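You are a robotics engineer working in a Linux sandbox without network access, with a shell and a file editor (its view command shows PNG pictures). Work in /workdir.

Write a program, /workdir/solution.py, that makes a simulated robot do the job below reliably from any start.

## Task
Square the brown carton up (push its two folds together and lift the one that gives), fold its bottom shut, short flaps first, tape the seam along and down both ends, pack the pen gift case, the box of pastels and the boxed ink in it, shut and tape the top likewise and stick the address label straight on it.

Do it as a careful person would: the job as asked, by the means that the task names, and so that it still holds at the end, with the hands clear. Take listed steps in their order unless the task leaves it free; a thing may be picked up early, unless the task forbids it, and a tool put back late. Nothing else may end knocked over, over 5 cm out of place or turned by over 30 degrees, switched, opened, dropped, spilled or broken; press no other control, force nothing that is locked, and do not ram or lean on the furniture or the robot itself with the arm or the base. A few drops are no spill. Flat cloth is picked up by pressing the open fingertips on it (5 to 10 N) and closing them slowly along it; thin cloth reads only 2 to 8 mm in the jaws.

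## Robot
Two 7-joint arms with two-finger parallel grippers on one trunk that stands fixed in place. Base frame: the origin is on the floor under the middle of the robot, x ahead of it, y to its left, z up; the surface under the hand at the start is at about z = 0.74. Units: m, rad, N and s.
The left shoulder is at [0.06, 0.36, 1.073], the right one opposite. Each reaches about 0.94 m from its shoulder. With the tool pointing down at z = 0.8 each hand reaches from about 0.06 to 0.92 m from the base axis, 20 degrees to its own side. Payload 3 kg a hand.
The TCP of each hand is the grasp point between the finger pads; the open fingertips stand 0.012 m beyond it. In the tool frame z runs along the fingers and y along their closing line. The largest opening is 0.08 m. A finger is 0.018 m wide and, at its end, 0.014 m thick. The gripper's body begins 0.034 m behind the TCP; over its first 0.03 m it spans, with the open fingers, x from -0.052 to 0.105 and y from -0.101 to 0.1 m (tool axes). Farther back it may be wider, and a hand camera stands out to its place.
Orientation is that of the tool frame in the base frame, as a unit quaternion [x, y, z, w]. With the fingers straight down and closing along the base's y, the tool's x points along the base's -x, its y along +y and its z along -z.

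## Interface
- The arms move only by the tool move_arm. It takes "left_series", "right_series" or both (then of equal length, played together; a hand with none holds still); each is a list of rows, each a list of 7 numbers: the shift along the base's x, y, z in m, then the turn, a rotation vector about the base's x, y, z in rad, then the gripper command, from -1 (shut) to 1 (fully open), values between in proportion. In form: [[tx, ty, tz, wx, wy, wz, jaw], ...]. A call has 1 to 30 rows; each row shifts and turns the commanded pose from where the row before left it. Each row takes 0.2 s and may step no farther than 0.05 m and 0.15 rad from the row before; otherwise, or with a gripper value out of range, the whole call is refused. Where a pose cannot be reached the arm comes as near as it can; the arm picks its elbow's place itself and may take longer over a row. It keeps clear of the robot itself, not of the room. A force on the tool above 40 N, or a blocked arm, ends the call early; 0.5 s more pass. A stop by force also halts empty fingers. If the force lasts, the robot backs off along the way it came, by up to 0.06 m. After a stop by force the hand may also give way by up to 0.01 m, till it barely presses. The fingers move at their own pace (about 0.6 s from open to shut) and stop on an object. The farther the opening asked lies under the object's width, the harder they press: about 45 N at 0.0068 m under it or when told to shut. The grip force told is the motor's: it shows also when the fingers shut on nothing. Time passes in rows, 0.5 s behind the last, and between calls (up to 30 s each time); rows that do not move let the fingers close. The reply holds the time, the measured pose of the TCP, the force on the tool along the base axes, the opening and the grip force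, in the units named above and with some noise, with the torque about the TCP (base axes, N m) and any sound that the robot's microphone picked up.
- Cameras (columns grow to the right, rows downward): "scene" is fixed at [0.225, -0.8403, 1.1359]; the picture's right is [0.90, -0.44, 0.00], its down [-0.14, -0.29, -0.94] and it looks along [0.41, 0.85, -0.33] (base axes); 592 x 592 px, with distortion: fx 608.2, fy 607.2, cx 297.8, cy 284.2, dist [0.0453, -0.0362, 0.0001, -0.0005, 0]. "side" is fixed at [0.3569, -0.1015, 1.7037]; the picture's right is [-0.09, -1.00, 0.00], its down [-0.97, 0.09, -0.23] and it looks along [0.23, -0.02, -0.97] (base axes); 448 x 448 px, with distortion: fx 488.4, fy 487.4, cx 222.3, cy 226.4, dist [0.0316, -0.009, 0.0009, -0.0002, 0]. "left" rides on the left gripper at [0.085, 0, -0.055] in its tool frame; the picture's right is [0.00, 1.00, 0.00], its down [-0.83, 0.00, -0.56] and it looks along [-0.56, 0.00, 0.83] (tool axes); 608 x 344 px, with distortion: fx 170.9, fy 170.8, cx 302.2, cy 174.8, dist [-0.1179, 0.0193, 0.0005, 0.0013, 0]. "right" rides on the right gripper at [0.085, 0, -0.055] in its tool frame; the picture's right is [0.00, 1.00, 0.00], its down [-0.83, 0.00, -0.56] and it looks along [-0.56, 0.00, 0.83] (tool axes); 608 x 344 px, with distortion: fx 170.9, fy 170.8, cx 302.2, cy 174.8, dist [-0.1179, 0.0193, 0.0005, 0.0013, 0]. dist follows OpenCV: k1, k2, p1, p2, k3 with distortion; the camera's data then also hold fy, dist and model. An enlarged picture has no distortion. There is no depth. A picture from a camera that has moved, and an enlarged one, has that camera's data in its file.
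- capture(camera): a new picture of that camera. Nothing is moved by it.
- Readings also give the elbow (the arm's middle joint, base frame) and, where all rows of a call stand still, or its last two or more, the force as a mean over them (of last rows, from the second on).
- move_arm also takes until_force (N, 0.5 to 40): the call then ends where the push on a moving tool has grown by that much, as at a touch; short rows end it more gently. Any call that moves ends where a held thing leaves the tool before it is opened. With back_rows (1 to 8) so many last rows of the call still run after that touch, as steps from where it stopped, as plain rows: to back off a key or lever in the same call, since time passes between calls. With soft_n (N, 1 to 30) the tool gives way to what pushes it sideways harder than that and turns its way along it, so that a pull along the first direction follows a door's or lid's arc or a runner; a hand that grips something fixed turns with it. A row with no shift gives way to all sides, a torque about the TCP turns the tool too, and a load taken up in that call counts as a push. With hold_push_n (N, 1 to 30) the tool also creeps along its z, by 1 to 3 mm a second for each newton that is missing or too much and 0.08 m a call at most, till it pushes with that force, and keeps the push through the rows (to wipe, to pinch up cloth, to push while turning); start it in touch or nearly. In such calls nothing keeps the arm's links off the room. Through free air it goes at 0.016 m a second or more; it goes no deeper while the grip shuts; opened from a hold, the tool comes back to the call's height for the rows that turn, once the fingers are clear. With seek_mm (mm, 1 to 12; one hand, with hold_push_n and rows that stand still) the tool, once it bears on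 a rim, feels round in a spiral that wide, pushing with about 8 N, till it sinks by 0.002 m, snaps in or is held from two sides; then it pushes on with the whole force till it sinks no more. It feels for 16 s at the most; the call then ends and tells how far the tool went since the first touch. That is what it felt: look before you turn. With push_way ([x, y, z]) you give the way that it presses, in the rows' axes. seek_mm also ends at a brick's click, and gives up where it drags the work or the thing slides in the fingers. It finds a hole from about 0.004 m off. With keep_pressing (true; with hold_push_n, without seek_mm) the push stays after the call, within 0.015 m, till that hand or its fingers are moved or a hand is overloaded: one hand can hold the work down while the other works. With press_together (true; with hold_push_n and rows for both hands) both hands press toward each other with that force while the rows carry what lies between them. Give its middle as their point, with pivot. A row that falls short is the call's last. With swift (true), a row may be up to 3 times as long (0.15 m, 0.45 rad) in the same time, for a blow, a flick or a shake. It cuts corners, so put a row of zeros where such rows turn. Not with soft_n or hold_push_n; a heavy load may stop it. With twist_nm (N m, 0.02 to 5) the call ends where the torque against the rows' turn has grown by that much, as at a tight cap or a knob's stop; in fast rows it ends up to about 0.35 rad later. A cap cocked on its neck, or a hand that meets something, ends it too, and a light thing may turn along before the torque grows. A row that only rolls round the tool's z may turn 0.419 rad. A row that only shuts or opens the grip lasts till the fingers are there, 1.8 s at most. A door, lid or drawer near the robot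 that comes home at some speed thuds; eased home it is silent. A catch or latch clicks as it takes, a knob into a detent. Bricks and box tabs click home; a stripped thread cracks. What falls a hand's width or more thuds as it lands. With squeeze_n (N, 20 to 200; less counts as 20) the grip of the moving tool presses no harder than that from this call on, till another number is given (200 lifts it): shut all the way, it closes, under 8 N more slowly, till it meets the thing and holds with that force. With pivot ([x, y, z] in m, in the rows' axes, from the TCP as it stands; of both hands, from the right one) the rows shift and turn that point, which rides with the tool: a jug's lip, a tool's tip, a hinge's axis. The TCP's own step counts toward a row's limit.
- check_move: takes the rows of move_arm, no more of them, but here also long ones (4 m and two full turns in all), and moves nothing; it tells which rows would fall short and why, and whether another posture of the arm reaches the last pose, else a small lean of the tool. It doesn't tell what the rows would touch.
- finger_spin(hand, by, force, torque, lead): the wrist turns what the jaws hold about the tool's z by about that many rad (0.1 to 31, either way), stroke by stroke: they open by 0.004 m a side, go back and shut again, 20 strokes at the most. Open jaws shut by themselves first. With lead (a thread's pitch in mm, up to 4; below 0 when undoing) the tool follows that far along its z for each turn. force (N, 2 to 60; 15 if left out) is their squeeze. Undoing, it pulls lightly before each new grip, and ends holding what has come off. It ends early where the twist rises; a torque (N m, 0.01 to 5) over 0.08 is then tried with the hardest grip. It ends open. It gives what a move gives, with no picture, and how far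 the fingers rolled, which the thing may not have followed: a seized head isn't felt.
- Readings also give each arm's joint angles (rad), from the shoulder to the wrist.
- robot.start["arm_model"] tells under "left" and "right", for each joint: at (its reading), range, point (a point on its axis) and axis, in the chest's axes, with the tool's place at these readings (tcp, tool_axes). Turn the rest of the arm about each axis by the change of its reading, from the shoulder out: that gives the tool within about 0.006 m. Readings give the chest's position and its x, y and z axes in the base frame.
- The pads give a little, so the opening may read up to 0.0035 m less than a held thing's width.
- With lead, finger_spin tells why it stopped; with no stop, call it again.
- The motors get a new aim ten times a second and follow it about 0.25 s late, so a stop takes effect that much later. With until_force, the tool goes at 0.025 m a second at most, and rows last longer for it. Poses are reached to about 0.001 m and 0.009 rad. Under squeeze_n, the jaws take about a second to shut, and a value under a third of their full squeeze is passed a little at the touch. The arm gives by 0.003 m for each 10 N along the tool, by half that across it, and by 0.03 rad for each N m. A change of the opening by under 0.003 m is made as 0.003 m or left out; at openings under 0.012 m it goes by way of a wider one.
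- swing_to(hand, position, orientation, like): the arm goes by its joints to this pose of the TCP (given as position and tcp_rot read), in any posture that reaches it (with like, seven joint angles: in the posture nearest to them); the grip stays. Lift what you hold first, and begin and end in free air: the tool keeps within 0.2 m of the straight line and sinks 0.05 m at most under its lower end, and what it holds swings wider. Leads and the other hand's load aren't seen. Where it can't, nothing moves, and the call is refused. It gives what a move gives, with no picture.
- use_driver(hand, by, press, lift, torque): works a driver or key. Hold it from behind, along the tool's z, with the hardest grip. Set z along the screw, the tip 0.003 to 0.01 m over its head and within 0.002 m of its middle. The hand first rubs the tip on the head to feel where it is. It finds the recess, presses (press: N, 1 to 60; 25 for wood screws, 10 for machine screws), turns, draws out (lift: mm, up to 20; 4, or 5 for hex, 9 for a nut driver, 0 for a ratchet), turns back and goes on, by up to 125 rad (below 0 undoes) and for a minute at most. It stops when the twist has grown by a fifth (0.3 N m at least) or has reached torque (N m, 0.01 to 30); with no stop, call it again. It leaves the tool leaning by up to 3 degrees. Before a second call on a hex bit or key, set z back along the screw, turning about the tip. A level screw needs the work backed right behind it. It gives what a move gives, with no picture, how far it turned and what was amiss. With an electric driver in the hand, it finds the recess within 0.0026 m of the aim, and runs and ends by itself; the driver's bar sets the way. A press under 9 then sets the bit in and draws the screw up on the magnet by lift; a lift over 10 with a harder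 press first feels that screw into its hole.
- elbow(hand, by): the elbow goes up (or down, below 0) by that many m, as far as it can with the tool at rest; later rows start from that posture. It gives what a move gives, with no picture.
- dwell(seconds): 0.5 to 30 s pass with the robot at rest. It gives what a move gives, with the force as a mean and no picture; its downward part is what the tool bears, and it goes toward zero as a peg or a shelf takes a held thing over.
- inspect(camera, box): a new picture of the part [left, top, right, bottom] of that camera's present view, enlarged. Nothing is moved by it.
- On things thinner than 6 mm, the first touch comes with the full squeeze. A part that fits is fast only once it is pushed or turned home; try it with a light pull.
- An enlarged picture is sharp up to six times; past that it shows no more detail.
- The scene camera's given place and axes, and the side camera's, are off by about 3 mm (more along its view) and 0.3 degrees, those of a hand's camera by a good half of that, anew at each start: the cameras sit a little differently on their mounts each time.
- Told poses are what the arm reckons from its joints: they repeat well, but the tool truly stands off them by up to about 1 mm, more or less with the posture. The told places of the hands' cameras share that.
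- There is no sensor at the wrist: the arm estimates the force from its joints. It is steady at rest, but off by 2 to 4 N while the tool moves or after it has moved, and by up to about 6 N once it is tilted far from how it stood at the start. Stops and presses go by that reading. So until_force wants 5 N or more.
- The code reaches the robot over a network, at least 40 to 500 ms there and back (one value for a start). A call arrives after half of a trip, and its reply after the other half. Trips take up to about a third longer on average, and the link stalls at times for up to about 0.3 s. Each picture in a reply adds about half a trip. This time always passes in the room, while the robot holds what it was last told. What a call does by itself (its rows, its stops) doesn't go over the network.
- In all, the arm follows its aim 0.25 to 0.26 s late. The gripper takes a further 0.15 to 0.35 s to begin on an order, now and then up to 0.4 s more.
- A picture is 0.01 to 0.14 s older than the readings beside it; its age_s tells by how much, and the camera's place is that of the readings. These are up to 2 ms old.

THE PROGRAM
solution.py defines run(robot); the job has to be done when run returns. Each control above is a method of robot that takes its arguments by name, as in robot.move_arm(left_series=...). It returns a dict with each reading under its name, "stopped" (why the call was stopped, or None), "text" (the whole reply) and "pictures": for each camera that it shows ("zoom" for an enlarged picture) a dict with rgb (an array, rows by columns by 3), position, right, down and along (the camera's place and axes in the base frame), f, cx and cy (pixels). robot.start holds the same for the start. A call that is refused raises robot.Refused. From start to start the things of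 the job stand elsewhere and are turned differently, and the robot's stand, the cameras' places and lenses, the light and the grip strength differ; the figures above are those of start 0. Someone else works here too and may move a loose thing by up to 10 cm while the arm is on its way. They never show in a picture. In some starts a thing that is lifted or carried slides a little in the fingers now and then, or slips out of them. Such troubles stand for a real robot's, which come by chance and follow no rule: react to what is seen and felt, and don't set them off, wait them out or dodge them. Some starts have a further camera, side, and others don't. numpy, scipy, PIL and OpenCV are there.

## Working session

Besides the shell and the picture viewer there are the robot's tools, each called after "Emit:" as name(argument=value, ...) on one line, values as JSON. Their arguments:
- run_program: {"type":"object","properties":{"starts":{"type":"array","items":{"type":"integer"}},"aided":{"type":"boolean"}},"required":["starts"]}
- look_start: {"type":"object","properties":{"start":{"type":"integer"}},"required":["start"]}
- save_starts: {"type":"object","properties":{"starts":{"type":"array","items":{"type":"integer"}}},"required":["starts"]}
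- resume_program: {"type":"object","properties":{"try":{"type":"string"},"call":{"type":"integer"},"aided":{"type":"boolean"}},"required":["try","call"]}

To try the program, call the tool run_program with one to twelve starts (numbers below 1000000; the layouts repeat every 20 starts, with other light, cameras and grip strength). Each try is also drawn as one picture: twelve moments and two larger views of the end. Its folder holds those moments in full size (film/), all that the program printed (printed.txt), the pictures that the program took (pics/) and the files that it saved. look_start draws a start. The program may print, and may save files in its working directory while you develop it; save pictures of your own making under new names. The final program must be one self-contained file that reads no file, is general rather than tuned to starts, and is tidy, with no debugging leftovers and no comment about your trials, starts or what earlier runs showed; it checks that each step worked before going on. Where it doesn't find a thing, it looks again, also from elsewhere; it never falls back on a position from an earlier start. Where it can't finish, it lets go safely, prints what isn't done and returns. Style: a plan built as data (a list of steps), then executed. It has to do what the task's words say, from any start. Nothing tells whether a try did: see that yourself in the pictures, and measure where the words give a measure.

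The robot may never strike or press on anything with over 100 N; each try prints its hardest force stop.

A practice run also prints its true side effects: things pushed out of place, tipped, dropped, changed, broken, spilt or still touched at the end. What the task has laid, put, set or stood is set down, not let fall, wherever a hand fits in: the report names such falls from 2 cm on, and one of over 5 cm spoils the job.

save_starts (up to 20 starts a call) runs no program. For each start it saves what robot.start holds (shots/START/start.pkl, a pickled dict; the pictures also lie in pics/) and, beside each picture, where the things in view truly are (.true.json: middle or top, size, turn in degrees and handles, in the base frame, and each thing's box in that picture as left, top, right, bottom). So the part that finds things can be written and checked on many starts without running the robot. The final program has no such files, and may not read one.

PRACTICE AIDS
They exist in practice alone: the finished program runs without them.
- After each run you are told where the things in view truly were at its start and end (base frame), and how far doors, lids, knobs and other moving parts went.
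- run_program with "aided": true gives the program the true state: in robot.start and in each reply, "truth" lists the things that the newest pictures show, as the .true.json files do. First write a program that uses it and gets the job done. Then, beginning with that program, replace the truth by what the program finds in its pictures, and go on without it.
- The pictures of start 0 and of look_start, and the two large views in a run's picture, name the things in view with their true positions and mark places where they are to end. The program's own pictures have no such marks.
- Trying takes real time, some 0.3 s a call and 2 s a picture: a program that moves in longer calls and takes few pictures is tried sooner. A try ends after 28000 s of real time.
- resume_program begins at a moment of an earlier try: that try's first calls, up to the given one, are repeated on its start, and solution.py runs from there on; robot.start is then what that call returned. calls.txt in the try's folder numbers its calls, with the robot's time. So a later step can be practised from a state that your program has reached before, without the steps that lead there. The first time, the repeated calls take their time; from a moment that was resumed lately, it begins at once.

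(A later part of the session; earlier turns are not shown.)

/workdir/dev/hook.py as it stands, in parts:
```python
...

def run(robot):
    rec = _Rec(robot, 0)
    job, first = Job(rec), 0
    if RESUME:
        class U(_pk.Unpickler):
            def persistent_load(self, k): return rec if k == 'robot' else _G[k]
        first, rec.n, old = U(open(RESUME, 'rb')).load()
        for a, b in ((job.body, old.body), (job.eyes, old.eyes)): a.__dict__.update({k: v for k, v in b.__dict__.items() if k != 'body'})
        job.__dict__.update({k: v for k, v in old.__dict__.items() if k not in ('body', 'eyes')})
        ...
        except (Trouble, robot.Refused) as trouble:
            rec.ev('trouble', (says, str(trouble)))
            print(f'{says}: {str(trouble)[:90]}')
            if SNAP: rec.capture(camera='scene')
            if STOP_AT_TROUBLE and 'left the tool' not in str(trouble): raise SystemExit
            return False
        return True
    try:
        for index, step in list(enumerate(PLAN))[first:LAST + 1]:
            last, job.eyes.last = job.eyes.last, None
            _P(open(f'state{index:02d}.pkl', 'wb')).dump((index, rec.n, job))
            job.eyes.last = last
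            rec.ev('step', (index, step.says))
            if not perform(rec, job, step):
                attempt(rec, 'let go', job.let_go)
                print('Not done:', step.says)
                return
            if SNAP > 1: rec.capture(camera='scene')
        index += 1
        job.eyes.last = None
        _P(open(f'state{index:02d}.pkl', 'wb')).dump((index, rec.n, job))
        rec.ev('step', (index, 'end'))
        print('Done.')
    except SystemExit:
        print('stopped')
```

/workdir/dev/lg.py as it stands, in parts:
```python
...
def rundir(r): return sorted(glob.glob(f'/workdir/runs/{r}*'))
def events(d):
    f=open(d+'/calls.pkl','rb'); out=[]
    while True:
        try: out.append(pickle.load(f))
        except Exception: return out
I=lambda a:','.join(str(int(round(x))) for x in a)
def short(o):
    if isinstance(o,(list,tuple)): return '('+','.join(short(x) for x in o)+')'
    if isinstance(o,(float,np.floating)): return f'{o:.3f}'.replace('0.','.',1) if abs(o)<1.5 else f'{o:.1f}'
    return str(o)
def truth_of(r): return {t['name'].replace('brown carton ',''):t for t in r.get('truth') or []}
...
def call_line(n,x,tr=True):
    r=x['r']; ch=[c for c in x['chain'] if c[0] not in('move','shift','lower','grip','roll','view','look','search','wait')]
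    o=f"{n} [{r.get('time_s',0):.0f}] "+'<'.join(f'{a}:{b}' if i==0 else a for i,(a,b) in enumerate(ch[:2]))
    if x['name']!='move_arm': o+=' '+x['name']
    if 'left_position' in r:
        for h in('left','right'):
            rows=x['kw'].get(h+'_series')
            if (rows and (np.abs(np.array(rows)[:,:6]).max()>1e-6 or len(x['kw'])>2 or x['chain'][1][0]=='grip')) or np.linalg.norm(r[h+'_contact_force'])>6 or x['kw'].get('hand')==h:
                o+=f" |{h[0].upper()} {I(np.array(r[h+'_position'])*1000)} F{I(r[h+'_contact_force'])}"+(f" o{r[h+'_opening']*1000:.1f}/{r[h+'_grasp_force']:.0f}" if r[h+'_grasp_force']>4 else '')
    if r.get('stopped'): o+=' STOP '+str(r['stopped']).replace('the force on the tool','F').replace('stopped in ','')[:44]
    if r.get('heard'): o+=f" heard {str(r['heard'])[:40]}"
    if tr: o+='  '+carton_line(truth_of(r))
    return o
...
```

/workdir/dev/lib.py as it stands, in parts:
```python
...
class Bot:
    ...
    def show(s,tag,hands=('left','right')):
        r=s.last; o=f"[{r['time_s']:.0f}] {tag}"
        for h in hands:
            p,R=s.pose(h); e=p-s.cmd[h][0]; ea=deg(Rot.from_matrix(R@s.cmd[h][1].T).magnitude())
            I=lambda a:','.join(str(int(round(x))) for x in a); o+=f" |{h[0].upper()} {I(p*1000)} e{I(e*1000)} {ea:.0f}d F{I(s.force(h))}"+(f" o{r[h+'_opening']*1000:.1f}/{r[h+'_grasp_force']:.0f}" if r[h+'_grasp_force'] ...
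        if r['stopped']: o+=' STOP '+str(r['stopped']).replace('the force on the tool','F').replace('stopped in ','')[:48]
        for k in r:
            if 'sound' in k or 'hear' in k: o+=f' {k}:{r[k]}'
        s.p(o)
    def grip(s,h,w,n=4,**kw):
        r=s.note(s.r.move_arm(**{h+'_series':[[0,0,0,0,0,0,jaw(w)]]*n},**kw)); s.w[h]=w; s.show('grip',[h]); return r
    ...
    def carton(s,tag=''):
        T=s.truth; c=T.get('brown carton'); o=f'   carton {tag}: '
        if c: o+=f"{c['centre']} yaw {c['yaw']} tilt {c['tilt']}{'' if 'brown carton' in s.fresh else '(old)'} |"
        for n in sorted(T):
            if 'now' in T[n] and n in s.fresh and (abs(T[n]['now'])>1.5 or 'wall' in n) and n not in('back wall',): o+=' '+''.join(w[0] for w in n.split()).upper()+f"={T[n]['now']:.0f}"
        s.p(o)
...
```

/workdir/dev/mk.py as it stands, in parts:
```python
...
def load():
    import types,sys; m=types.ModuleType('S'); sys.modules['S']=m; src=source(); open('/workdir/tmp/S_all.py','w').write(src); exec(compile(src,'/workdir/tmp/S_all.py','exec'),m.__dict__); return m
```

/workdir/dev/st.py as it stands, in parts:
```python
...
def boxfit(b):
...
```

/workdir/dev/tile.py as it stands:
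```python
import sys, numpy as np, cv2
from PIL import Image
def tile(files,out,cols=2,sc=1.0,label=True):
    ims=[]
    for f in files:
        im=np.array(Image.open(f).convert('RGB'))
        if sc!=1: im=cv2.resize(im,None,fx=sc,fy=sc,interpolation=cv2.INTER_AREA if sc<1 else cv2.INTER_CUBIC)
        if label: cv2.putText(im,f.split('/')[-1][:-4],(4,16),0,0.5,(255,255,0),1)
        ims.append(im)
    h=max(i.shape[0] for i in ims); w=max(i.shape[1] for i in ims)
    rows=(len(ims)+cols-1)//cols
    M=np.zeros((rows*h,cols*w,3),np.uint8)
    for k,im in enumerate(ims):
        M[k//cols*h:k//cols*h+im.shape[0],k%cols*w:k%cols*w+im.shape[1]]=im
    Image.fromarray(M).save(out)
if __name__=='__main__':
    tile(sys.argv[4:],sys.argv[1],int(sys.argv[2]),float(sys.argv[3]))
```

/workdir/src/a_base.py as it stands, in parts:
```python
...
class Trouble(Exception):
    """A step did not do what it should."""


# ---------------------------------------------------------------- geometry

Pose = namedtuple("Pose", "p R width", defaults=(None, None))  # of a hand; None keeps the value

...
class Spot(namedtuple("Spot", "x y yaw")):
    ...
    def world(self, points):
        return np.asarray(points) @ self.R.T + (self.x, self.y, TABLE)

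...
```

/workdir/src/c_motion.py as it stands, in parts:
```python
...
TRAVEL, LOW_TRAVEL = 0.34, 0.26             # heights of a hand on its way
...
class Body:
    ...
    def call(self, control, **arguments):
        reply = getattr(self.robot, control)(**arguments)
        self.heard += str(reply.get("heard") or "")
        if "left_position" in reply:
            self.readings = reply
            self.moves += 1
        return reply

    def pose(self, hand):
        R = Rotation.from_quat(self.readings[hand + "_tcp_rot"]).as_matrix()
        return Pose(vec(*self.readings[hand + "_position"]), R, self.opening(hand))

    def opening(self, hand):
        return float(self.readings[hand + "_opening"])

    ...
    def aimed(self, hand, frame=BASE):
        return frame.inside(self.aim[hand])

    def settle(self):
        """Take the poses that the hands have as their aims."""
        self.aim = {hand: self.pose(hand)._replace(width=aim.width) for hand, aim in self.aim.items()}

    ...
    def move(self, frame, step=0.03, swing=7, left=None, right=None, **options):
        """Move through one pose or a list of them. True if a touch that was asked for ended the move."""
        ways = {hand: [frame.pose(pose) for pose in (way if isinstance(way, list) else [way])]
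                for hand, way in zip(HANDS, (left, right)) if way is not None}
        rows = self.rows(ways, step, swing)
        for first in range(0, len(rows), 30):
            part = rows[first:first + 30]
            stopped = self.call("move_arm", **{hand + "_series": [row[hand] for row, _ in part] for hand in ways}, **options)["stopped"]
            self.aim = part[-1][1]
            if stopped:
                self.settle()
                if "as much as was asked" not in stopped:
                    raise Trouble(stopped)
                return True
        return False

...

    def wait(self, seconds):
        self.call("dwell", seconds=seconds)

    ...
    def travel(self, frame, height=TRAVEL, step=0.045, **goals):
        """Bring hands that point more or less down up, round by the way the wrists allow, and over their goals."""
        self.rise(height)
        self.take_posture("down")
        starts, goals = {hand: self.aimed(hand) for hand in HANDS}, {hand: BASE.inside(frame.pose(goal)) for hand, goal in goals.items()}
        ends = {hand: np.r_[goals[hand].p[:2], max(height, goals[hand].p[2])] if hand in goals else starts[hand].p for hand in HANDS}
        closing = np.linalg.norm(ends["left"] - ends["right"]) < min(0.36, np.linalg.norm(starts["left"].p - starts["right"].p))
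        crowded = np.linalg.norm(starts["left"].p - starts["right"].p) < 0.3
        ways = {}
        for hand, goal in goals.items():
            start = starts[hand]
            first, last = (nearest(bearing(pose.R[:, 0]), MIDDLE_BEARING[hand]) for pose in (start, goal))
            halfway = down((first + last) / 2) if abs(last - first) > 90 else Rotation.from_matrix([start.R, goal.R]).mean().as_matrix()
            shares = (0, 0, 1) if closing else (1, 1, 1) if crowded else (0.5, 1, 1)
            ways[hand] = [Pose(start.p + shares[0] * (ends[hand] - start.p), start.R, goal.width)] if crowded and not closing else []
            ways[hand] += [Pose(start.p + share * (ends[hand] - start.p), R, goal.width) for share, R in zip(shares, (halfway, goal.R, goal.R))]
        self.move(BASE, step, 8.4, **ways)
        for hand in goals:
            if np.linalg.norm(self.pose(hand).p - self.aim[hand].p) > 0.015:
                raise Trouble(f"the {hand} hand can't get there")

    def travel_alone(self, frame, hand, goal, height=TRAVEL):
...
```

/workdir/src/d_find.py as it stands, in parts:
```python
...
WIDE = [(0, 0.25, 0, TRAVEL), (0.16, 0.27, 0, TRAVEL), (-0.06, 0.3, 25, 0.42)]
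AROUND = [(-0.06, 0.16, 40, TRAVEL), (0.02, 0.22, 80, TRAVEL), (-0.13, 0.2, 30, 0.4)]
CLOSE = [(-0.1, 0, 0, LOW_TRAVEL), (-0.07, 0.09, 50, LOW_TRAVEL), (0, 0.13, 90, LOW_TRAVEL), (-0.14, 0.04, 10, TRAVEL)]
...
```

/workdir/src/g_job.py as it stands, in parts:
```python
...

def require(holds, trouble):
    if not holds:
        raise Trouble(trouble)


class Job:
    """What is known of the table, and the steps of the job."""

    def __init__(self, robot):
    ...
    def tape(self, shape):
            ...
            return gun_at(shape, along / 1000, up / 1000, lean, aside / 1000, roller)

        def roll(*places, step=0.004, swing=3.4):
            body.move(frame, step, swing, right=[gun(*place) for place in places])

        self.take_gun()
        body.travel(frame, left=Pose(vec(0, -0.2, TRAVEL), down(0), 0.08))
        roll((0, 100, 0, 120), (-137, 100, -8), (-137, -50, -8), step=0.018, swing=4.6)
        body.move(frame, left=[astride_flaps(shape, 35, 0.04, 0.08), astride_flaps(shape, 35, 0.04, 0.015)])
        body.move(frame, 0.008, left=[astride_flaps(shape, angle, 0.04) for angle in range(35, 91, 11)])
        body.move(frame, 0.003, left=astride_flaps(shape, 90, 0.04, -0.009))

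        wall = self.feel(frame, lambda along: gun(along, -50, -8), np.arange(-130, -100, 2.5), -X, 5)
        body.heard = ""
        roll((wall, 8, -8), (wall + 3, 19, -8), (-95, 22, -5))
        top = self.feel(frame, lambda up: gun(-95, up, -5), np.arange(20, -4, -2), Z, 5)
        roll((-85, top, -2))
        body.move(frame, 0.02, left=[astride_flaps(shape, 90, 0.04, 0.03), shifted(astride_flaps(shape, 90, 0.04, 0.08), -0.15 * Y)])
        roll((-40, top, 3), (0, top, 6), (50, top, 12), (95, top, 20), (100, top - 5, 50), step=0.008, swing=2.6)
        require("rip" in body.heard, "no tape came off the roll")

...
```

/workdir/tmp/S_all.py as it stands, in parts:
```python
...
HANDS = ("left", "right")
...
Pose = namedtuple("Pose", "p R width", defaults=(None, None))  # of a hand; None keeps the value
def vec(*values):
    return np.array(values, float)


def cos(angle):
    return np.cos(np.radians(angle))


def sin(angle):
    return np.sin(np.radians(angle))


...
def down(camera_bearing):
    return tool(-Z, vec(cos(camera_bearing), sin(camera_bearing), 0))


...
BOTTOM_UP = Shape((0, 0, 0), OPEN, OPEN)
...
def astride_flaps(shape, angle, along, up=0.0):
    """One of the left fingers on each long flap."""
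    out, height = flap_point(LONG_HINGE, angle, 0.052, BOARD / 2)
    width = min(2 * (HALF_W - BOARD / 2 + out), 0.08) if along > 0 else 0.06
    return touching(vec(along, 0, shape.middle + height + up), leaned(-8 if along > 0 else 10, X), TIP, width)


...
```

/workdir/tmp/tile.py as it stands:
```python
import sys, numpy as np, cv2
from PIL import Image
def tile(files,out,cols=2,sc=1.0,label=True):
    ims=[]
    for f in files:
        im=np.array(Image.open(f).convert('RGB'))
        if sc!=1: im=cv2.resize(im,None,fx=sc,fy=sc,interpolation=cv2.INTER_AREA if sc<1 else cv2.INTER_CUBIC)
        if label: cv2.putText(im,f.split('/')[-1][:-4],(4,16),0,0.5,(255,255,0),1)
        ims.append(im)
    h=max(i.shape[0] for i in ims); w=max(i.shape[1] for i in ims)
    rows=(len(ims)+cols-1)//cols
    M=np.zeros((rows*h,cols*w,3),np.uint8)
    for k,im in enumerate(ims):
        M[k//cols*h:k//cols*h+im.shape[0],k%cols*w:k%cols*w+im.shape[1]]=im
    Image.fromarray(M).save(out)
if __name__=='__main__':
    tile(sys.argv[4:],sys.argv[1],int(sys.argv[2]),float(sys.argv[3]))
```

Emit:
run_program(starts=[15], aided=true)

```text
start 15: the program ran to its end; ended at 382 s after 176 calls; force stops 0; side effects: parcel gun is still touched; picture: runs/098_start15/film.png
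truly, at the start (base frame, m): brown carton middle [0.477, -0.254, 0.742], turned -92.0 degrees; pen gift case middle [0.391, 0.054, 0.753], turned -81.0 degrees; brown carton inside top [0.435, -0.253, 0.813], turned -92.0 degrees; box of pastels middle [0.493, 0.088, 0.752], turned -50.0 degrees; boxed ink middle [0.499, -0.033, 0.766], turned 167.0 degrees; address label middle [0.676, 0.021, 0.815], turned -76.0 degrees; brown carton back top flap middle [0.555, -0.398, 0.751], turned to 0.0 degrees (shut 90.0, open 0.0); brown carton right top flap middle [0.55, -0.432, 0.744], turned to -0.0 degrees (shut 90.0, open 0.0); brown carton back wall middle [0.471, -0.394, 0.751], turned to 178.0 degrees (shut 90.0, open 0.0); brown carton right wall middle [0.47, -0.429, 0.744], turned to 2.0 degrees (shut 90.0, open 0.0); blue tape gun middle [0.609, -0.6, 0.769], turned 2.0 degrees; label feeder middle [0.702, 0.027, 0.777], turned -76.0 degrees; brown carton back bottom flap middle [0.388, -0.391, 0.751], turned to 0.0 degrees (shut 90.0, open 0.0); brown carton right bottom flap middle [0.39, -0.426, 0.744], turned to -0.0 degrees (shut 90.0, open 0.0); brown carton front top flap middle [0.561, -0.258, 0.742], turned to 0.0 degrees (shut 90.0, open 0.0); carton leaflet middle [0.791, -0.285, 0.873], turned -90.0 degrees
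truly, at the end (base frame, m): brown carton middle [0.432, -0.208, 0.859], turned -144.0 degrees; pen gift case middle [0.391, 0.054, 0.753], turned -81.0 degrees; brown carton inside top [0.474, -0.266, 0.901], turned -144.0 degrees; box of pastels middle [0.495, 0.105, 0.752], turned -52.0 degrees; boxed ink middle [0.522, -0.015, 0.766], turned 167.0 degrees; address label middle [0.676, 0.021, 0.815], turned -76.0 degrees; blue tape gun middle [0.63, -0.157, 0.991], turned -142.0 degrees; brown carton front bottom flap middle [0.449, -0.231, 0.929], turned to 52.7 degrees (shut 90.0, open 0.0); brown carton left bottom flap middle [0.532, -0.225, 0.904], turned to 88.8 degrees (shut 90.0, open 0.0); brown carton left wall middle [0.561, -0.204, 0.859], turned to 90.0 degrees (shut 90.0, open 0.0); brown carton back bottom flap middle [0.499, -0.302, 0.929], turned to 52.7 degrees (shut 90.0, open 0.0); brown carton right bottom flap middle [0.416, -0.308, 0.903], turned to 90.2 degrees (shut 90.0, open 0.0); brown carton right wall middle [0.387, -0.329, 0.859], turned to 90.0 degrees (shut 90.0, open 0.0); brown carton back wall middle [0.516, -0.325, 0.859], turned to 90.0 degrees (shut 90.0, open 0.0); brown carton left top flap middle [0.561, -0.204, 0.779], turned to 0.0 degrees (shut 90.0, open 0.0); carton leaflet middle [0.791, -0.285, 0.873], turned -90.0 degrees
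truly, parts that move: brown carton back top flap turns from 90 (shut) to 0 (open) degrees: 0 at the start, 0 to 1.7 on the way, 1.2 at the end; brown carton right top flap turns from 90 (shut) to 0 (open) degrees: -0 at the start, -0 to -0 on the way, -0 at the end; brown carton back wall turns from 90 (shut) to 0 (open) degrees: 178 at the start, 45 to 178 on the way, 90 at the end; brown carton right wall turns from 90 (shut) to 0 (open) degrees: 2 at the start, 2 to 135 on the way, 90 at the end; brown carton back bottom flap turns from 90 (shut) to 0 (open) degrees: 0 at the start, 0 to 90.3 on the way, 52.7 at the end; brown carton right bottom flap turns from 90 (shut) to 0 (open) degrees: -0 at the start, -0 to 161.3 on the way, 90.2 at the end; brown carton front top flap turns from 90 (shut) to 0 (open) degrees: 0 at the start, 0 to 1.5 on the way, 0.7 at the end; brown carton front bottom flap turns from 90 (shut) to 0 (open) degrees: 0 at the start, 0 to 90.3 on the way, 52.7 at the end
tape the bottom: the gun's roller meets nothing
stopped
```

```bash
cd /workdir && ls runs | tail -1; dev/lg.py $(ls runs | tail -1) -e | cut -c1-200 | tail -50
```

```text
098_start15
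== /workdir/runs/098_start15
## 0 [0] step (0, 'look over the table')
## 10 [14] step (1, 'make room')
   10 working_spot  (.480,-.260,215)
   10 squaring_spot  (.465,-.110,-90)
   10 clearing  [('tape gun', '(.518,-.620,2.4)', '(.518,-.680,2.4)', 'right', True), ('pastels', '(.495,.088,127.8)', '(.495,.108,127.8)', 'left', False), ('ink', '(.500,-.032,161.3)', '(.520,-.012,1
   12 find tape gun ((.517,-.621,2.9),None)
   15 hover tape gun (.517,-.622,3.0)
   24 find tape gun ((.519,-.680,3.2),None)
   26 find pastels ((.497,.089,129.2),(.092,.052,.024))
   29 hover pastels (.493,.089,130.3)
   38 find pastels ((.497,.107,128.8),(.092,.052,.024))
   40 find ink ((.502,-.033,258.7),(.048,.048,.052))
   43 hover ink (.501,-.032,166.6)
   52 find ink ((.521,-.012,253.8),(.048,.048,.052))
## 52 [94] step (2, 'square the carton up')
   56 find flat carton ((.474,-.324,267.7),None)
   67 find flat carton ((.468,-.291,267.4),None)
   93 observe True (.466,-.336,267.8) (91.9,(6.1,3.4))
## 93 [192] step (3, 'stand it bottom up')
   93 observe False (.466,-.336,267.7) (91.9,(5.6,3.6))
   114 observe True (.469,-.336,268.6) (86.7,(-1.408,2.8))
## 114 [238] step (4, 'bring it in line')
   114 observe True (.469,-.335,268.6) (86.7,(-1.429,2.8))
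   125 observe True (.483,-.262,217.3) (89.9,(-2.9,4.4))
## 125 [266] step (5, "fold the bottom's short flaps")
   125 observe True (.483,-.262,217.2) (90.0,(-2.9,4.6))
   136 observe True (.484,-.259,216.1) (89.6,(-.754,2.5))
## 136 [295] step (6, "fold the bottom's long flaps")
   136 observe True (.484,-.259,216.2) (89.6,(-.809,2.4))
   146 observe True (.484,-.258,215.5) (88.5,(54.1,56.1))
## 146 [328] step (7, 'tape the bottom')
   146 observe True (.483,-.258,215.5) (88.2,(54.0,54.0))
   148 find tape gun ((.519,-.680,3.2),None)
   151 hover tape gun (.519,-.680,2.8)
## 175 [381] trouble ('tape the bottom', "the gun's roller meets nothing")
```

```bash
cd /workdir && cat > dev/tr.py <<'EOF'
"""truth helpers"""
import sys; sys.path.insert(0,'/workdir/dev')
import numpy as np, lg, st
from scipy.spatial.transform import Rotation as Rot
class B_:
    def __init__(s,T): s.truth=T; s.fresh=set(T)
    def p(s,*a): pass
def box(T):
    return st.boxfit(B_(T))
def merged(E,n,back=2):
    T={}
    for k,m,x in E:
        if k=='call' and n-back<m<=n: T.update(lg.truth_of(x['r']))
    return T
if __name__=='__main__':
  for d in lg.rundir(sys.argv[1]):
    E=lg.events(d); last=None; print(d)
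    for k,n,x in E:
        if k=='observe' and n!=last:
            last=n; B=box(merged(E,n)); sp=x['carton'][0]; sh=x['carton'][1]
            ax=B.a if abs(B.a[2])<0.5 else B.c
            yaw=np.degrees(np.arctan2(ax[1],ax[0])); dy=(sp[2]-yaw+90)%180-90
            u=np.array([np.cos(np.radians(sp[2])),np.sin(np.radians(sp[2]))]); e=(np.array(sp[:2])-B.M[:2])*1000
            print(n,lg.short(sh[:3]),f"true {B.M[:2].round(3)} err along {e@u:.1f} across {e[1]*u[0]-e[0]*u[1]:.1f} yaw {dy:.1f} skew {x['carton'][2]:.1f}/{B.th:.1f}")
EOF
python dev/tr.py 098; python dev/tr.py 097; dev/lg.py 098 150 | cut -c1-150; ls runs/098*/pics/*.png | tail -8
```

```text
/workdir/runs/098_start15
93 ((90,0,0),(0,0,0,0),(0,0,0,0)) true [ 0.466 -0.336] err along -0.5 across -0.4 yaw 0.2 skew 91.9/91.2
114 ((0,0,0),(0,0,0,0),(0,0,0,0)) true [ 0.466 -0.336] err along -0.0 across 2.8 yaw 0.7 skew 86.7/89.9
125 ((0,0,0),(0,0,0,0),(0,0,0,0)) true [ 0.479 -0.26 ] err along -1.6 across 4.1 yaw 2.0 skew 89.9/89.7
136 ((0,0,0),(0,0,87,87),(0,0,0,0)) true [ 0.481 -0.259] err along -2.8 across 1.3 yaw 1.0 skew 89.6/91.0
146 ((0,0,0),(45,45,87,87),(0,0,0,0)) true [ 0.482 -0.261] err along -2.9 across -1.0 yaw 0.1 skew 88.5/90.3
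/workdir/runs/097_start15
93 ((90,0,0),(0,0,0,0),(0,0,0,0)) true [ 0.466 -0.341] err along -0.6 across -0.4 yaw 0.3 skew 92.2/91.2
111 ((0,0,0),(0,0,0,0),(0,0,0,0)) true [ 0.466 -0.339] err along 0.3 across 2.4 yaw 0.4 skew 87.4/90.2
122 ((0,0,0),(0,0,0,0),(0,0,0,0)) true [ 0.465 -0.24 ] err along -2.1 across 1.8 yaw 2.0 skew 88.9/89.8
133 ((0,0,0),(0,0,87,87),(0,0,0,0)) true [ 0.466 -0.238] err along -3.0 across 0.2 yaw 1.3 skew 89.7/91.2
143 ((0,0,0),(45,45,87,87),(0,0,0,0)) true [ 0.467 -0.239] err along -3.1 across -1.4 yaw 0.5 skew 88.7/90.7
205 ((0,0,0),(90,90,90,90),(0,0,0,0)) true [ 0.466 -0.239] err along -2.4 across -1.2 yaw 1.0 skew 88.6/90.5
== /workdir/runs/098_start15
150 [336] hover:1142<take_gun |R 579,-677,850 F0,2,-1
   151 hover tape gun (.519,-.680,2.8)
152 [338] take_gun:1354<tape |R 579,-677,809 F0,1,0
153 [340] take_gun:1355<tape |R 579,-677,769 F-1,1,-1
154 [343] take_gun:1356<tape |R 579,-676,769 F-2,1,1 o22.1/42
155 [345] take_gun:1357<tape |R 579,-677,788 F0,0,-6 o22.1/42
156 [347] take_gun:1358<tape |R 579,-677,868 F-1,1,-6 o22.1/42
157 [350] take_gun:1359<tape |R 450,-679,1079 F0,0,-6 o22.1/42
158 [353] travel:506<tape |L 366,-96,1080 F0,2,-1
159 [360] tape:1399 |R 621,-223,1178 F0,3,-6 o22.1/42
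160 [364] tape:1399 |R 647,-143,1025 F0,3,-7 o22.1/42
161 [365] tape:1400 |L 403,-179,1062 F0,1,1 |R 647,-143,1025 F0,2,-7 o22.1/42
162 [366] tape:1401 |L 403,-179,1062 F1,1,1 |R 647,-143,1025 F0,2,-7 o22.1/42
163 [368] tape:1402 |L 404,-179,1062 F1,1,1 |R 647,-143,1025 F1,2,-7 o22.1/42
164 [369] feel:1376<tape |R 642,-147,1025 F0,3,-7 o22.1/42
165 [370] feel:1379<tape |R 639,-149,1025 F0,2,-7 o22.1/42
166 [371] feel:1379<tape |R 638,-150,1025 F0,2,-7 o22.1/42
167 [372] feel:1379<tape |R 636,-152,1026 F0,2,-7 o22.1/42
168 [373] feel:1379<tape |R 634,-153,1025 F1,3,-7 o22.1/42
169 [374] feel:1379<tape |R 631,-155,1025 F1,3,-7 o22.1/42
170 [376] feel:1379<tape |R 630,-156,1025 F2,3,-7 o22.1/42
171 [376] feel:1379<tape |R 628,-158,1025 F2,3,-6 o22.1/42
172 [378] feel:1379<tape |R 626,-159,1025 F2,3,-6 o22.1/42
173 [379] feel:1379<tape |R 623,-160,1025 F2,3,-7 o22.1/42
174 [380] feel:1379<tape |R 622,-162,1025 F1,3,-7 o22.1/42
175 [381] feel:1379<tape |R 619,-164,1025 F1,4,-7 o22.1/42
## 175 [381] trouble ('tape the bottom', "the gun's roller meets nothing")
runs/098_start15/pics/156_right.png
runs/098_start15/pics/167_left.png
runs/098_start15/pics/169_right.png
runs/098_start15/pics/179_left.png
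runs/098_start15/pics/180_right.png
runs/098_start15/pics/182_right.png
runs/098_start15/pics/186_right.png
runs/098_start15/pics/213_scene.png
```

```bash
cd /workdir && python - <<'EOF'
import sys; sys.path.insert(0,'dev'); import lg,numpy as np
E=lg.events('runs/098_start15')
for k,n,x in E:
    if k=='call' and n in(161,): print(n,x['r']['text'][:1700]); print([k for k in x['r']])
    if k=='call' and n in range(157,162): print(n,np.round(x['r']['left_joint angles'],2),np.round(x['r']['right_joint angles'],2),x['r']['right_elbow'])
EOF
python3 dev/tile.py tmp/v.png 1 0.9 runs/098*/pics/213_scene.png
```

```text
157 [ 0.46 -0.55 -0.15  2.58 -0.08  1.11  0.02] [-0.23 -0.15 -0.44  2.2  -0.07  1.08 -0.68] [0.078, -0.3999, 1.3969]
158 [ 0.55  0.    0.43  2.04 -0.    1.11  1.6 ] [-0.23 -0.15 -0.44  2.2  -0.07  1.08 -0.68] [0.078, -0.3999, 1.3969]
159 [ 0.55  0.    0.43  2.04 -0.    1.11  1.6 ] [ 0.02  0.57 -0.2   1.4   1.3   2.3   1.1 ] [0.2991, -0.3711, 1.2949]
160 [ 0.55  0.    0.43  2.04 -0.    1.11  1.6 ] [ 0.13  0.83 -0.17  1.34  1.29  2.13  1.  ] [0.348, -0.337, 1.2259]
161 time_s: 365.2
left_position: [0.4034, -0.1794, 1.0619]
left_tcp_rot: [-0.305, 0.952, 0.014, 0.031]
left_contact_force: [0.5, 1.1, 0.6]
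left_torque: [-0.11, -0.07, 0.02]
left_opening: 0.0778
left_grasp_force: 0.0
left_joint angles: [0.637, 0.318, 0.436, 1.698, -0.216, 1.178, 1.761]
left_elbow: [0.1762, 0.231, 1.3498]
left hand out of reach, approached as far as the arm can: row 4 (row 4: the arm would meet the other arm; short by 0.026 m and 0.017 rad)
right_position: [0.6472, -0.1432, 1.0252]
right_tcp_rot: [-0.368, -0.605, -0.278, 0.649]
right_contact_force: [0.4, 2.0, -7.3]
right_torque: [0.21, 0.27, 0.08]
right_opening: 0.0221
right_grasp_force: 42.4
right_joint angles: [0.127, 0.831, -0.169, 1.335, 1.292, 2.129, 1.004]
right_elbow: [0.348, -0.337, 1.2259]
left joints allow a turn about the tool's z of: [0.349, 0.0]
chest position: [0.0003, 0.0, 1.073]
chest axes: [[1.0, -0.0001, -0.0001], [0.0001, 1.0, 0.0], [0.0001, 0.0, 1.0]]
['stopped', 'text', 'time_s', 'left_position', 'left_tcp_rot', 'left_contact_force', 'left_torque', 'left_opening', 'left_grasp_force', 'left_joint angles', 'left_elbow', 'left hand out of reach, approached as far as the arm can', 'right_position', 'right_tcp_rot', 'right_contact_force', 'right_torque', 'right_opening', 'right_grasp_force', 'right_joint angles', 'right_elbow', "left joints allow a turn about the tool's z of", 'chest position', 'chest axes', 'truth']
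161 [ 0.64  0.32  0.44  1.7  -0.22  1.18  1.76] [ 0.13  0.83 -0.17  1.34  1.29  2.13  1.  ] [0.348, -0.337, 1.2259]
```

View /workdir/tmp/v.png

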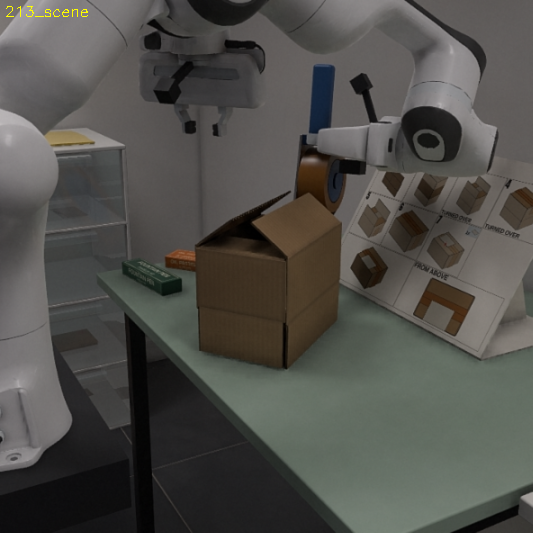

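```bash
cd /workdir && python - <<'EOF'
import sys; sys.path.insert(0,'dev'); from edit import sub
sub('/workdir/dev/hook.py',("""    try:
        for index, step in list(""","""    if 'exp' in _G:
        rec.n = AT or rec.n
        if 'left_position' in robot.start: job.body.readings = robot.start
        if AT:
            job.body.aim = {h: job.body.pose(h)._replace(width=0.0 if job.body.readings[h + '_grasp_force'] > 5 else job.body.opening(h)) for h in HANDS}
        try: exp(job)
        except (Trouble, robot.Refused) as e: print('exp:', str(e)[:150]); rec.capture(camera='scene')
        return
    try:
        for index, step in list("""),
("def run(robot):","""def zoom(job, at, size=0.35, cam='scene'):
    rec = job.body.robot
    if not hasattr(zoom, cam): setattr(zoom, cam, rec.capture(camera=cam)['pictures'][cam])
    c = getattr(zoom, cam); d = np.array(at) - c['position']; z = d @ c['along']
    H, W = c['rgb'].shape[:2]; h = min(size * c['f'] / z / 2, H / 2 - 1)
    u, v = np.clip(c['cx'] + c['f'] * (d @ c['right']) / z, h, W - h), np.clip(c['cy'] + c['f'] * (d @ c['down']) / z, h, H - h)
    rec.inspect(camera=cam, box=[int(u - h), int(v - h), int(u + h), int(v + h)])


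def run(robot):"""))
sub('/workdir/dev/go',("compile(src","""if 'exp' in o: src+=f"AT={int(o.get('at',0))}\\n"+open(o['exp']).read()
compile(src"""))
sub('/workdir/dev/lg.py',("    if r.get('heard')","""    for k in r:
        if 'out of reach' in k: o+=f' SHORT {k[0]} '+str(r[k])[:70]
    if '-q' in sys.argv and 'right_elbow' in r: o+=' E'+I(np.array(r['right_elbow'])*1000)+' q'+','.join(f'{v:.1f}' for v in r['right_joint angles'])
    if r.get('heard')"""))
EOF
cat > tmp/e1.py <<'EOF'
def exp(job):
    body,frame,shape=job.body,job.carton.spot,BOTTOM_UP
    def left_in(**k):
        body.move(frame, left=[astride_flaps(shape, 35, 0.04, 0.08), astride_flaps(shape, 35, 0.04, 0.015)],**k); body.settle()
        body.move(frame, left=Pose(vec(0, -0.2, TRAVEL), down(0), 0.08)); body.settle()
    left_in(right=body.aimed('right',frame))
    for _ in range(3):
        body.call('elbow',hand='right',by=-0.03); left_in()
EOF
dev/go from=098:7 at=160 exp=tmp/e1.py
```

```text
resume 098_start15 call 146 (7, 'tape the bottom')
```

Emit:
resume_program(try="098_start15", call=160, aided=true)

```text
start 15: the program ran to its end; ended at 386 s after 11 calls; force stops 0; side effects: parcel gun is still touched; picture: runs/099_start15/film.png
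truly, at the start (base frame, m): brown carton middle [0.477, -0.254, 0.742], turned -92.0 degrees; pen gift case middle [0.391, 0.054, 0.753], turned -81.0 degrees; brown carton inside top [0.435, -0.253, 0.813], turned -92.0 degrees; box of pastels middle [0.493, 0.088, 0.752], turned -50.0 degrees; boxed ink middle [0.499, -0.033, 0.766], turned 167.0 degrees; address label middle [0.676, 0.021, 0.815], turned -76.0 degrees; brown carton back top flap middle [0.555, -0.398, 0.751], turned to 0.0 degrees (shut 90.0, open 0.0); brown carton right top flap middle [0.55, -0.432, 0.744], turned to -0.0 degrees (shut 90.0, open 0.0); brown carton back wall middle [0.471, -0.394, 0.751], turned to 178.0 degrees (shut 90.0, open 0.0); brown carton right wall middle [0.47, -0.429, 0.744], turned to 2.0 degrees (shut 90.0, open 0.0); blue tape gun middle [0.609, -0.6, 0.769], turned 2.0 degrees; label feeder middle [0.702, 0.027, 0.777], turned -76.0 degrees; brown carton back bottom flap middle [0.388, -0.391, 0.751], turned to 0.0 degrees (shut 90.0, open 0.0); brown carton right bottom flap middle [0.39, -0.426, 0.744], turned to -0.0 degrees (shut 90.0, open 0.0); brown carton front top flap middle [0.561, -0.258, 0.742], turned to 0.0 degrees (shut 90.0, open 0.0); carton leaflet middle [0.791, -0.285, 0.873], turned -90.0 degrees
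truly, at the end (base frame, m): brown carton middle [0.44, -0.202, 0.859], turned -145.0 degrees; pen gift case middle [0.391, 0.054, 0.753], turned -81.0 degrees; brown carton inside top [0.481, -0.261, 0.901], turned -145.0 degrees; box of pastels middle [0.495, 0.105, 0.752], turned -52.0 degrees; boxed ink middle [0.522, -0.015, 0.766], turned 167.0 degrees; address label middle [0.676, 0.021, 0.815], turned -76.0 degrees; blue tape gun middle [0.658, -0.136, 0.991], turned -143.0 degrees; brown carton left bottom flap middle [0.54, -0.22, 0.904], turned to 88.9 degrees (shut 90.0, open 0.0); brown carton left wall middle [0.569, -0.199, 0.859], turned to 90.3 degrees (shut 90.0, open 0.0); brown carton front bottom flap middle [0.456, -0.226, 0.929], turned to 52.8 degrees (shut 90.0, open 0.0); brown carton back bottom flap middle [0.507, -0.296, 0.929], turned to 52.8 degrees (shut 90.0, open 0.0); brown carton left top flap middle [0.569, -0.199, 0.779], turned to 0.0 degrees (shut 90.0, open 0.0); brown carton back wall middle [0.524, -0.319, 0.859], turned to 89.7 degrees (shut 90.0, open 0.0); brown carton right bottom flap middle [0.423, -0.302, 0.903], turned to 90.3 degrees (shut 90.0, open 0.0); carton leaflet middle [0.791, -0.285, 0.873], turned -90.0 degrees; label feeder middle [0.702, 0.027, 0.777], turned -76.0 degrees
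truly, parts that move: brown carton back top flap turns from 90 (shut) to 0 (open) degrees: 0 at the start, 0 to 1.7 on the way, 1.2 at the end; brown carton right top flap turns from 90 (shut) to 0 (open) degrees: -0 at the start, -0 to -0 on the way, -0 at the end; brown carton back wall turns from 90 (shut) to 0 (open) degrees: 178 at the start, 45 to 178 on the way, 89.7 at the end; brown carton right wall turns from 90 (shut) to 0 (open) degrees: 2 at the start, 2 to 135 on the way, 90.3 at the end; brown carton back bottom flap turns from 90 (shut) to 0 (open) degrees: 0 at the start, 0 to 90.3 on the way, 52.8 at the end; brown carton right bottom flap turns from 90 (shut) to 0 (open) degrees: -0 at the start, -0 to 161.3 on the way, 90.3 at the end; brown carton front top flap turns from 90 (shut) to 0 (open) degrees: 0 at the start, 0 to 1.5 on the way, 0.7 at the end; brown carton front bottom flap turns from 90 (shut) to 0 (open) degrees: 0 at the start, 0 to 90.3 on the way, 52.8 at the end
```

```bash
cd /workdir && dev/lg.py $(ls runs | tail -1) -q | cut -c1-250 | tail -50
```

```text
== /workdir/runs/099_start15
161 [365] left_in:1701<exp |L 404,-179,1063 F1,1,0 |R 647,-143,1025 F0,2,-7 o22.1/42 SHORT l row 4 (row 4: the arm would meet the other arm; short by 0.026 m and 0 E348,-337,1226 q0.1,0.8,-0.2,1.3,1.3,2.1,1.0
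162 [367] left_in:1702<exp |L 368,-96,1080 F0,2,0 |R 647,-143,1025 F1,2,-7 o22.1/42 E348,-337,1226 q0.1,0.8,-0.2,1.3,1.3,2.1,1.0
163 [369] exp:1705 elbow |R 647,-143,1025 F0,4,-7 o22.1/41 E347,-266,1197 q0.5,1.0,-0.8,1.3,1.7,2.4,1.0
164 [370] left_in:1701<exp |L 368,-96,1080 F0,1,0 |R 647,-143,1025 F0,3,-6 o22.1/42 SHORT l row 1 (row 1: the arm would meet the other arm; short by 0.03 m and 0. E347,-266,1197 q0.5,1.0,-0.8,1.3,1.7,2.4,1.0
165 [371] left_in:1702<exp |L 367,-96,1080 F-1,2,0 |R 647,-143,1025 F0,3,-6 o22.1/42 E347,-266,1197 q0.5,1.0,-0.8,1.3,1.7,2.4,1.0
166 [374] exp:1705 elbow |R 648,-144,1025 F1,2,-7 o22.1/42 E346,-485,1169 q-0.6,1.1,1.0,1.4,0.5,1.7,1.3
167 [377] left_in:1701<exp |L 449,-283,976 F1,1,-1 |R 647,-143,1025 F0,2,-6 o22.1/42 E346,-485,1169 q-0.6,1.1,1.0,1.4,0.5,1.7,1.3
168 [380] left_in:1702<exp |L 368,-95,1080 F-1,1,-1 E346,-485,1169 q-0.6,1.1,1.0,1.4,0.5,1.7,1.3
169 [381] exp:1705 elbow |R 647,-143,1025 F0,3,-6 o22.1/42 E345,-504,1142 q-0.7,1.3,1.2,1.4,0.4,1.6,1.4
170 [384] left_in:1701<exp |L 450,-283,976 F1,0,-2 |R 647,-143,1025 F-1,2,-7 o22.1/42 E345,-503,1142 q-0.7,1.3,1.2,1.4,0.4,1.6,1.4
171 [386] left_in:1702<exp |L 367,-96,1079 F0,1,-1 |R 647,-143,1025 F-1,2,-7 o22.1/42 E345,-503,1142 q-0.7,1.3,1.2,1.4,0.4,1.6,1.4
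```

```bash
cd /workdir && python - <<'EOF'
import sys; sys.path.insert(0,'dev'); from edit import sub
sub('a_base.py',('''    """A step did not do what it should."""
''','''    """A step did not do what it should."""


class OutOfReach(Trouble):
    """An arm has stopped short of its pose."""
'''))
sub('c_motion.py',("""            stopped = self.call("move_arm", **{hand + "_series": [row[hand] for row, _ in part] for hand in ways}, **options)["stopped"]
            self.aim = part[-1][1]
            if stopped:
                self.settle()
                if "as much as was asked" not in stopped:
                    raise Trouble(stopped)
                return True
""","""            reply = self.call("move_arm", **{hand + "_series": [row[hand] for row, _ in part] for hand in ways}, **options)
            self.aim = part[-1][1]
            short = [line for line in reply["text"].splitlines() if "out of reach" in line]
            if short or reply["stopped"]:
                self.settle()
                if short:
                    raise OutOfReach(short[0])
                require("as much as was asked" in reply["stopped"], reply["stopped"])
                return True
"""),("""        for hand in goals:
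            if np.linalg.norm(self.pose(hand).p - self.aim[hand].p) > 0.015:
                raise Trouble(f"the {hand} hand can't get there")
""",""),
('''    def wait(self''','''    def reach_under(self, frame, way):
        """Move the left hand; the right elbow gives way where it has to."""
        for _ in range(3):
            try:
                return self.move(frame, left=way)
            except OutOfReach:
                self.call("elbow", hand="right", by=-0.04)
        return self.move(frame, left=way)

    def wait(self'''))
sub('g_job.py',('''def require(holds, trouble):
    if not holds:
        raise Trouble(trouble)


''',''),("body.move(frame, left=[astride_flaps(shape, 35, 0.04, 0.08), astride_flaps(shape, 35, 0.04, 0.015)])","body.reach_under(frame, [astride_flaps(shape, 35, 0.04, 0.08), astride_flaps(shape, 35, 0.04, 0.015)])"),
("np.arange(-130, -100, 2.5)","np.arange(-128, -94, 2.5)"))
sub('a_base.py',('''

# ---------------------------------------------------------------- geometry''','''

def require(holds, trouble):
    if not holds:
        raise Trouble(trouble)


# ---------------------------------------------------------------- geometry'''))
sub('d_find.py',("AROUND = [(-0.06, 0.16, 40, TRAVEL), (0.02, 0.22, 80, TRAVEL), (-0.13, 0.2, 30, 0.4)]","AROUND = [(0, 0.16, 90, 0.37), (-0.06, 0.16, 40, TRAVEL), (-0.13, 0.2, 30, 0.4)]"))
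sub('/workdir/dev/hook.py',("            if SNAP > 1: rec.capture(camera='scene')","""            if SNAP > 1 and (step.do is Job.check_shut or step.says.startswith(('pack the ink', 'take the hands'))): zoom(job, job.carton.spot.world([0, 0, 0.08]))"""))
EOF
dev/go stop=1 snap=2 from=098:7
```

```text
resume 098_start15 call 146 (7, 'tape the bottom')
```

Emit:
resume_program(try="098_start15", call=146, aided=true)

```text
start 15: the program ran to its end; ended at 444 s after 52 calls; force stops 0; side effects: parcel back bottom is still touched; parcel front bottom is still touched; parcel gun is still touched; picture: runs/100_start15/film.png
truly, at the start (base frame, m): brown carton middle [0.477, -0.254, 0.742], turned -92.0 degrees; pen gift case middle [0.391, 0.054, 0.753], turned -81.0 degrees; brown carton inside top [0.435, -0.253, 0.813], turned -92.0 degrees; box of pastels middle [0.493, 0.088, 0.752], turned -50.0 degrees; boxed ink middle [0.499, -0.033, 0.766], turned 167.0 degrees; address label middle [0.676, 0.021, 0.815], turned -76.0 degrees; brown carton back top flap middle [0.555, -0.398, 0.751], turned to 0.0 degrees (shut 90.0, open 0.0); brown carton right top flap middle [0.55, -0.432, 0.744], turned to -0.0 degrees (shut 90.0, open 0.0); brown carton back wall middle [0.471, -0.394, 0.751], turned to 178.0 degrees (shut 90.0, open 0.0); brown carton right wall middle [0.47, -0.429, 0.744], turned to 2.0 degrees (shut 90.0, open 0.0); blue tape gun middle [0.609, -0.6, 0.769], turned 2.0 degrees; label feeder middle [0.702, 0.027, 0.777], turned -76.0 degrees; brown carton back bottom flap middle [0.388, -0.391, 0.751], turned to 0.0 degrees (shut 90.0, open 0.0); brown carton right bottom flap middle [0.39, -0.426, 0.744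], turned to -0.0 degrees (shut 90.0, open 0.0); brown carton front top flap middle [0.561, -0.258, 0.742], turned to 0.0 degrees (shut 90.0, open 0.0); carton leaflet middle [0.791, -0.285, 0.873], turned -90.0 degrees
truly, at the end (base frame, m): brown carton middle [0.441, -0.204, 0.859], turned -144.0 degrees; pen gift case middle [0.391, 0.054, 0.753], turned -81.0 degrees; brown carton inside top [0.482, -0.262, 0.901], turned -144.0 degrees; box of pastels middle [0.495, 0.105, 0.752], turned -52.0 degrees; boxed ink middle [0.522, -0.015, 0.766], turned 167.0 degrees; address label middle [0.676, 0.021, 0.815], turned -76.0 degrees; brown carton left bottom flap middle [0.541, -0.221, 0.903], turned to 90.4 degrees (shut 90.0, open 0.0); blue tape gun middle [0.349, -0.352, 1.097], turned 36.0 degrees; brown carton left wall middle [0.57, -0.2, 0.859], turned to 90.2 degrees (shut 90.0, open 0.0); brown carton front bottom flap middle [0.461, -0.233, 0.907], turned to 90.4 degrees (shut 90.0, open 0.0); brown carton back bottom flap middle [0.504, -0.291, 0.907], turned to 90.3 degrees (shut 90.0, open 0.0); brown carton back wall middle [0.525, -0.32, 0.859], turned to 89.8 degrees (shut 90.0, open 0.0); brown carton right bottom flap middle [0.425, -0.303, 0.903], turned to 90.5 degrees (shut 90.0, open 0.0); brown carton left top flap middle [0.57, -0.2, 0.779], turned to 0.0 degrees (shut 90.0, open 0.0); brown carton front top flap middle [0.441, -0.204, 0.775], turned to -0.1 degrees (shut 90.0, open 0.0); brown carton back top flap middle [0.524, -0.319, 0.775], turned to 2.2 degrees (shut 90.0, open 0.0)
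truly, parts that move: brown carton back top flap turns from 90 (shut) to 0 (open) degrees: 0 at the start, 0 to 2.4 on the way, 2.2 at the end; brown carton right top flap turns from 90 (shut) to 0 (open) degrees: -0 at the start, -0 to -0 on the way, -0 at the end; brown carton back wall turns from 90 (shut) to 0 (open) degrees: 178 at the start, 45 to 178 on the way, 89.8 at the end; brown carton right wall turns from 90 (shut) to 0 (open) degrees: 2 at the start, 2 to 135 on the way, 90.2 at the end; brown carton back bottom flap turns from 90 (shut) to 0 (open) degrees: 0 at the start, 0 to 90.4 on the way, 90.3 at the end; brown carton right bottom flap turns from 90 (shut) to 0 (open) degrees: -0 at the start, -0 to 161.3 on the way, 90.5 at the end; brown carton front top flap turns from 90 (shut) to 0 (open) degrees: 0 at the start, -0.2 to 1.5 on the way, -0.1 at the end; brown carton front bottom flap turns from 90 (shut) to 0 (open) degrees: 0 at the start, 0 to 90.4 on the way, 90.4 at the end
tape the bottom: the tape is not cut
stopped
```

```bash
cd /workdir && R=$(ls runs | tail -1); dev/lg.py $R -e | cut -c1-200 | tail -50; python dev/tr.py $R
```

```text
== /workdir/runs/100_start15
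## 146 [0] step (7, 'tape the bottom')
   150 observe True (.481,-.259,216.0) (87.8,(46.6,46.7))
   152 find tape gun ((.520,-.680,3.2),None)
   155 hover tape gun (.519,-.679,2.8)
   178 feel  -108.0
   185 feel  10
   195 feel  118
## 197 [444] trouble ('tape the bottom', 'the tape is not cut')
/workdir/runs/100_start15
150 ((0,0,0),(45,45,87,87),(0,0,0,0)) true [ 0.482 -0.261] err along -0.5 across -2.2 yaw 0.6 skew 87.8/90.3
```

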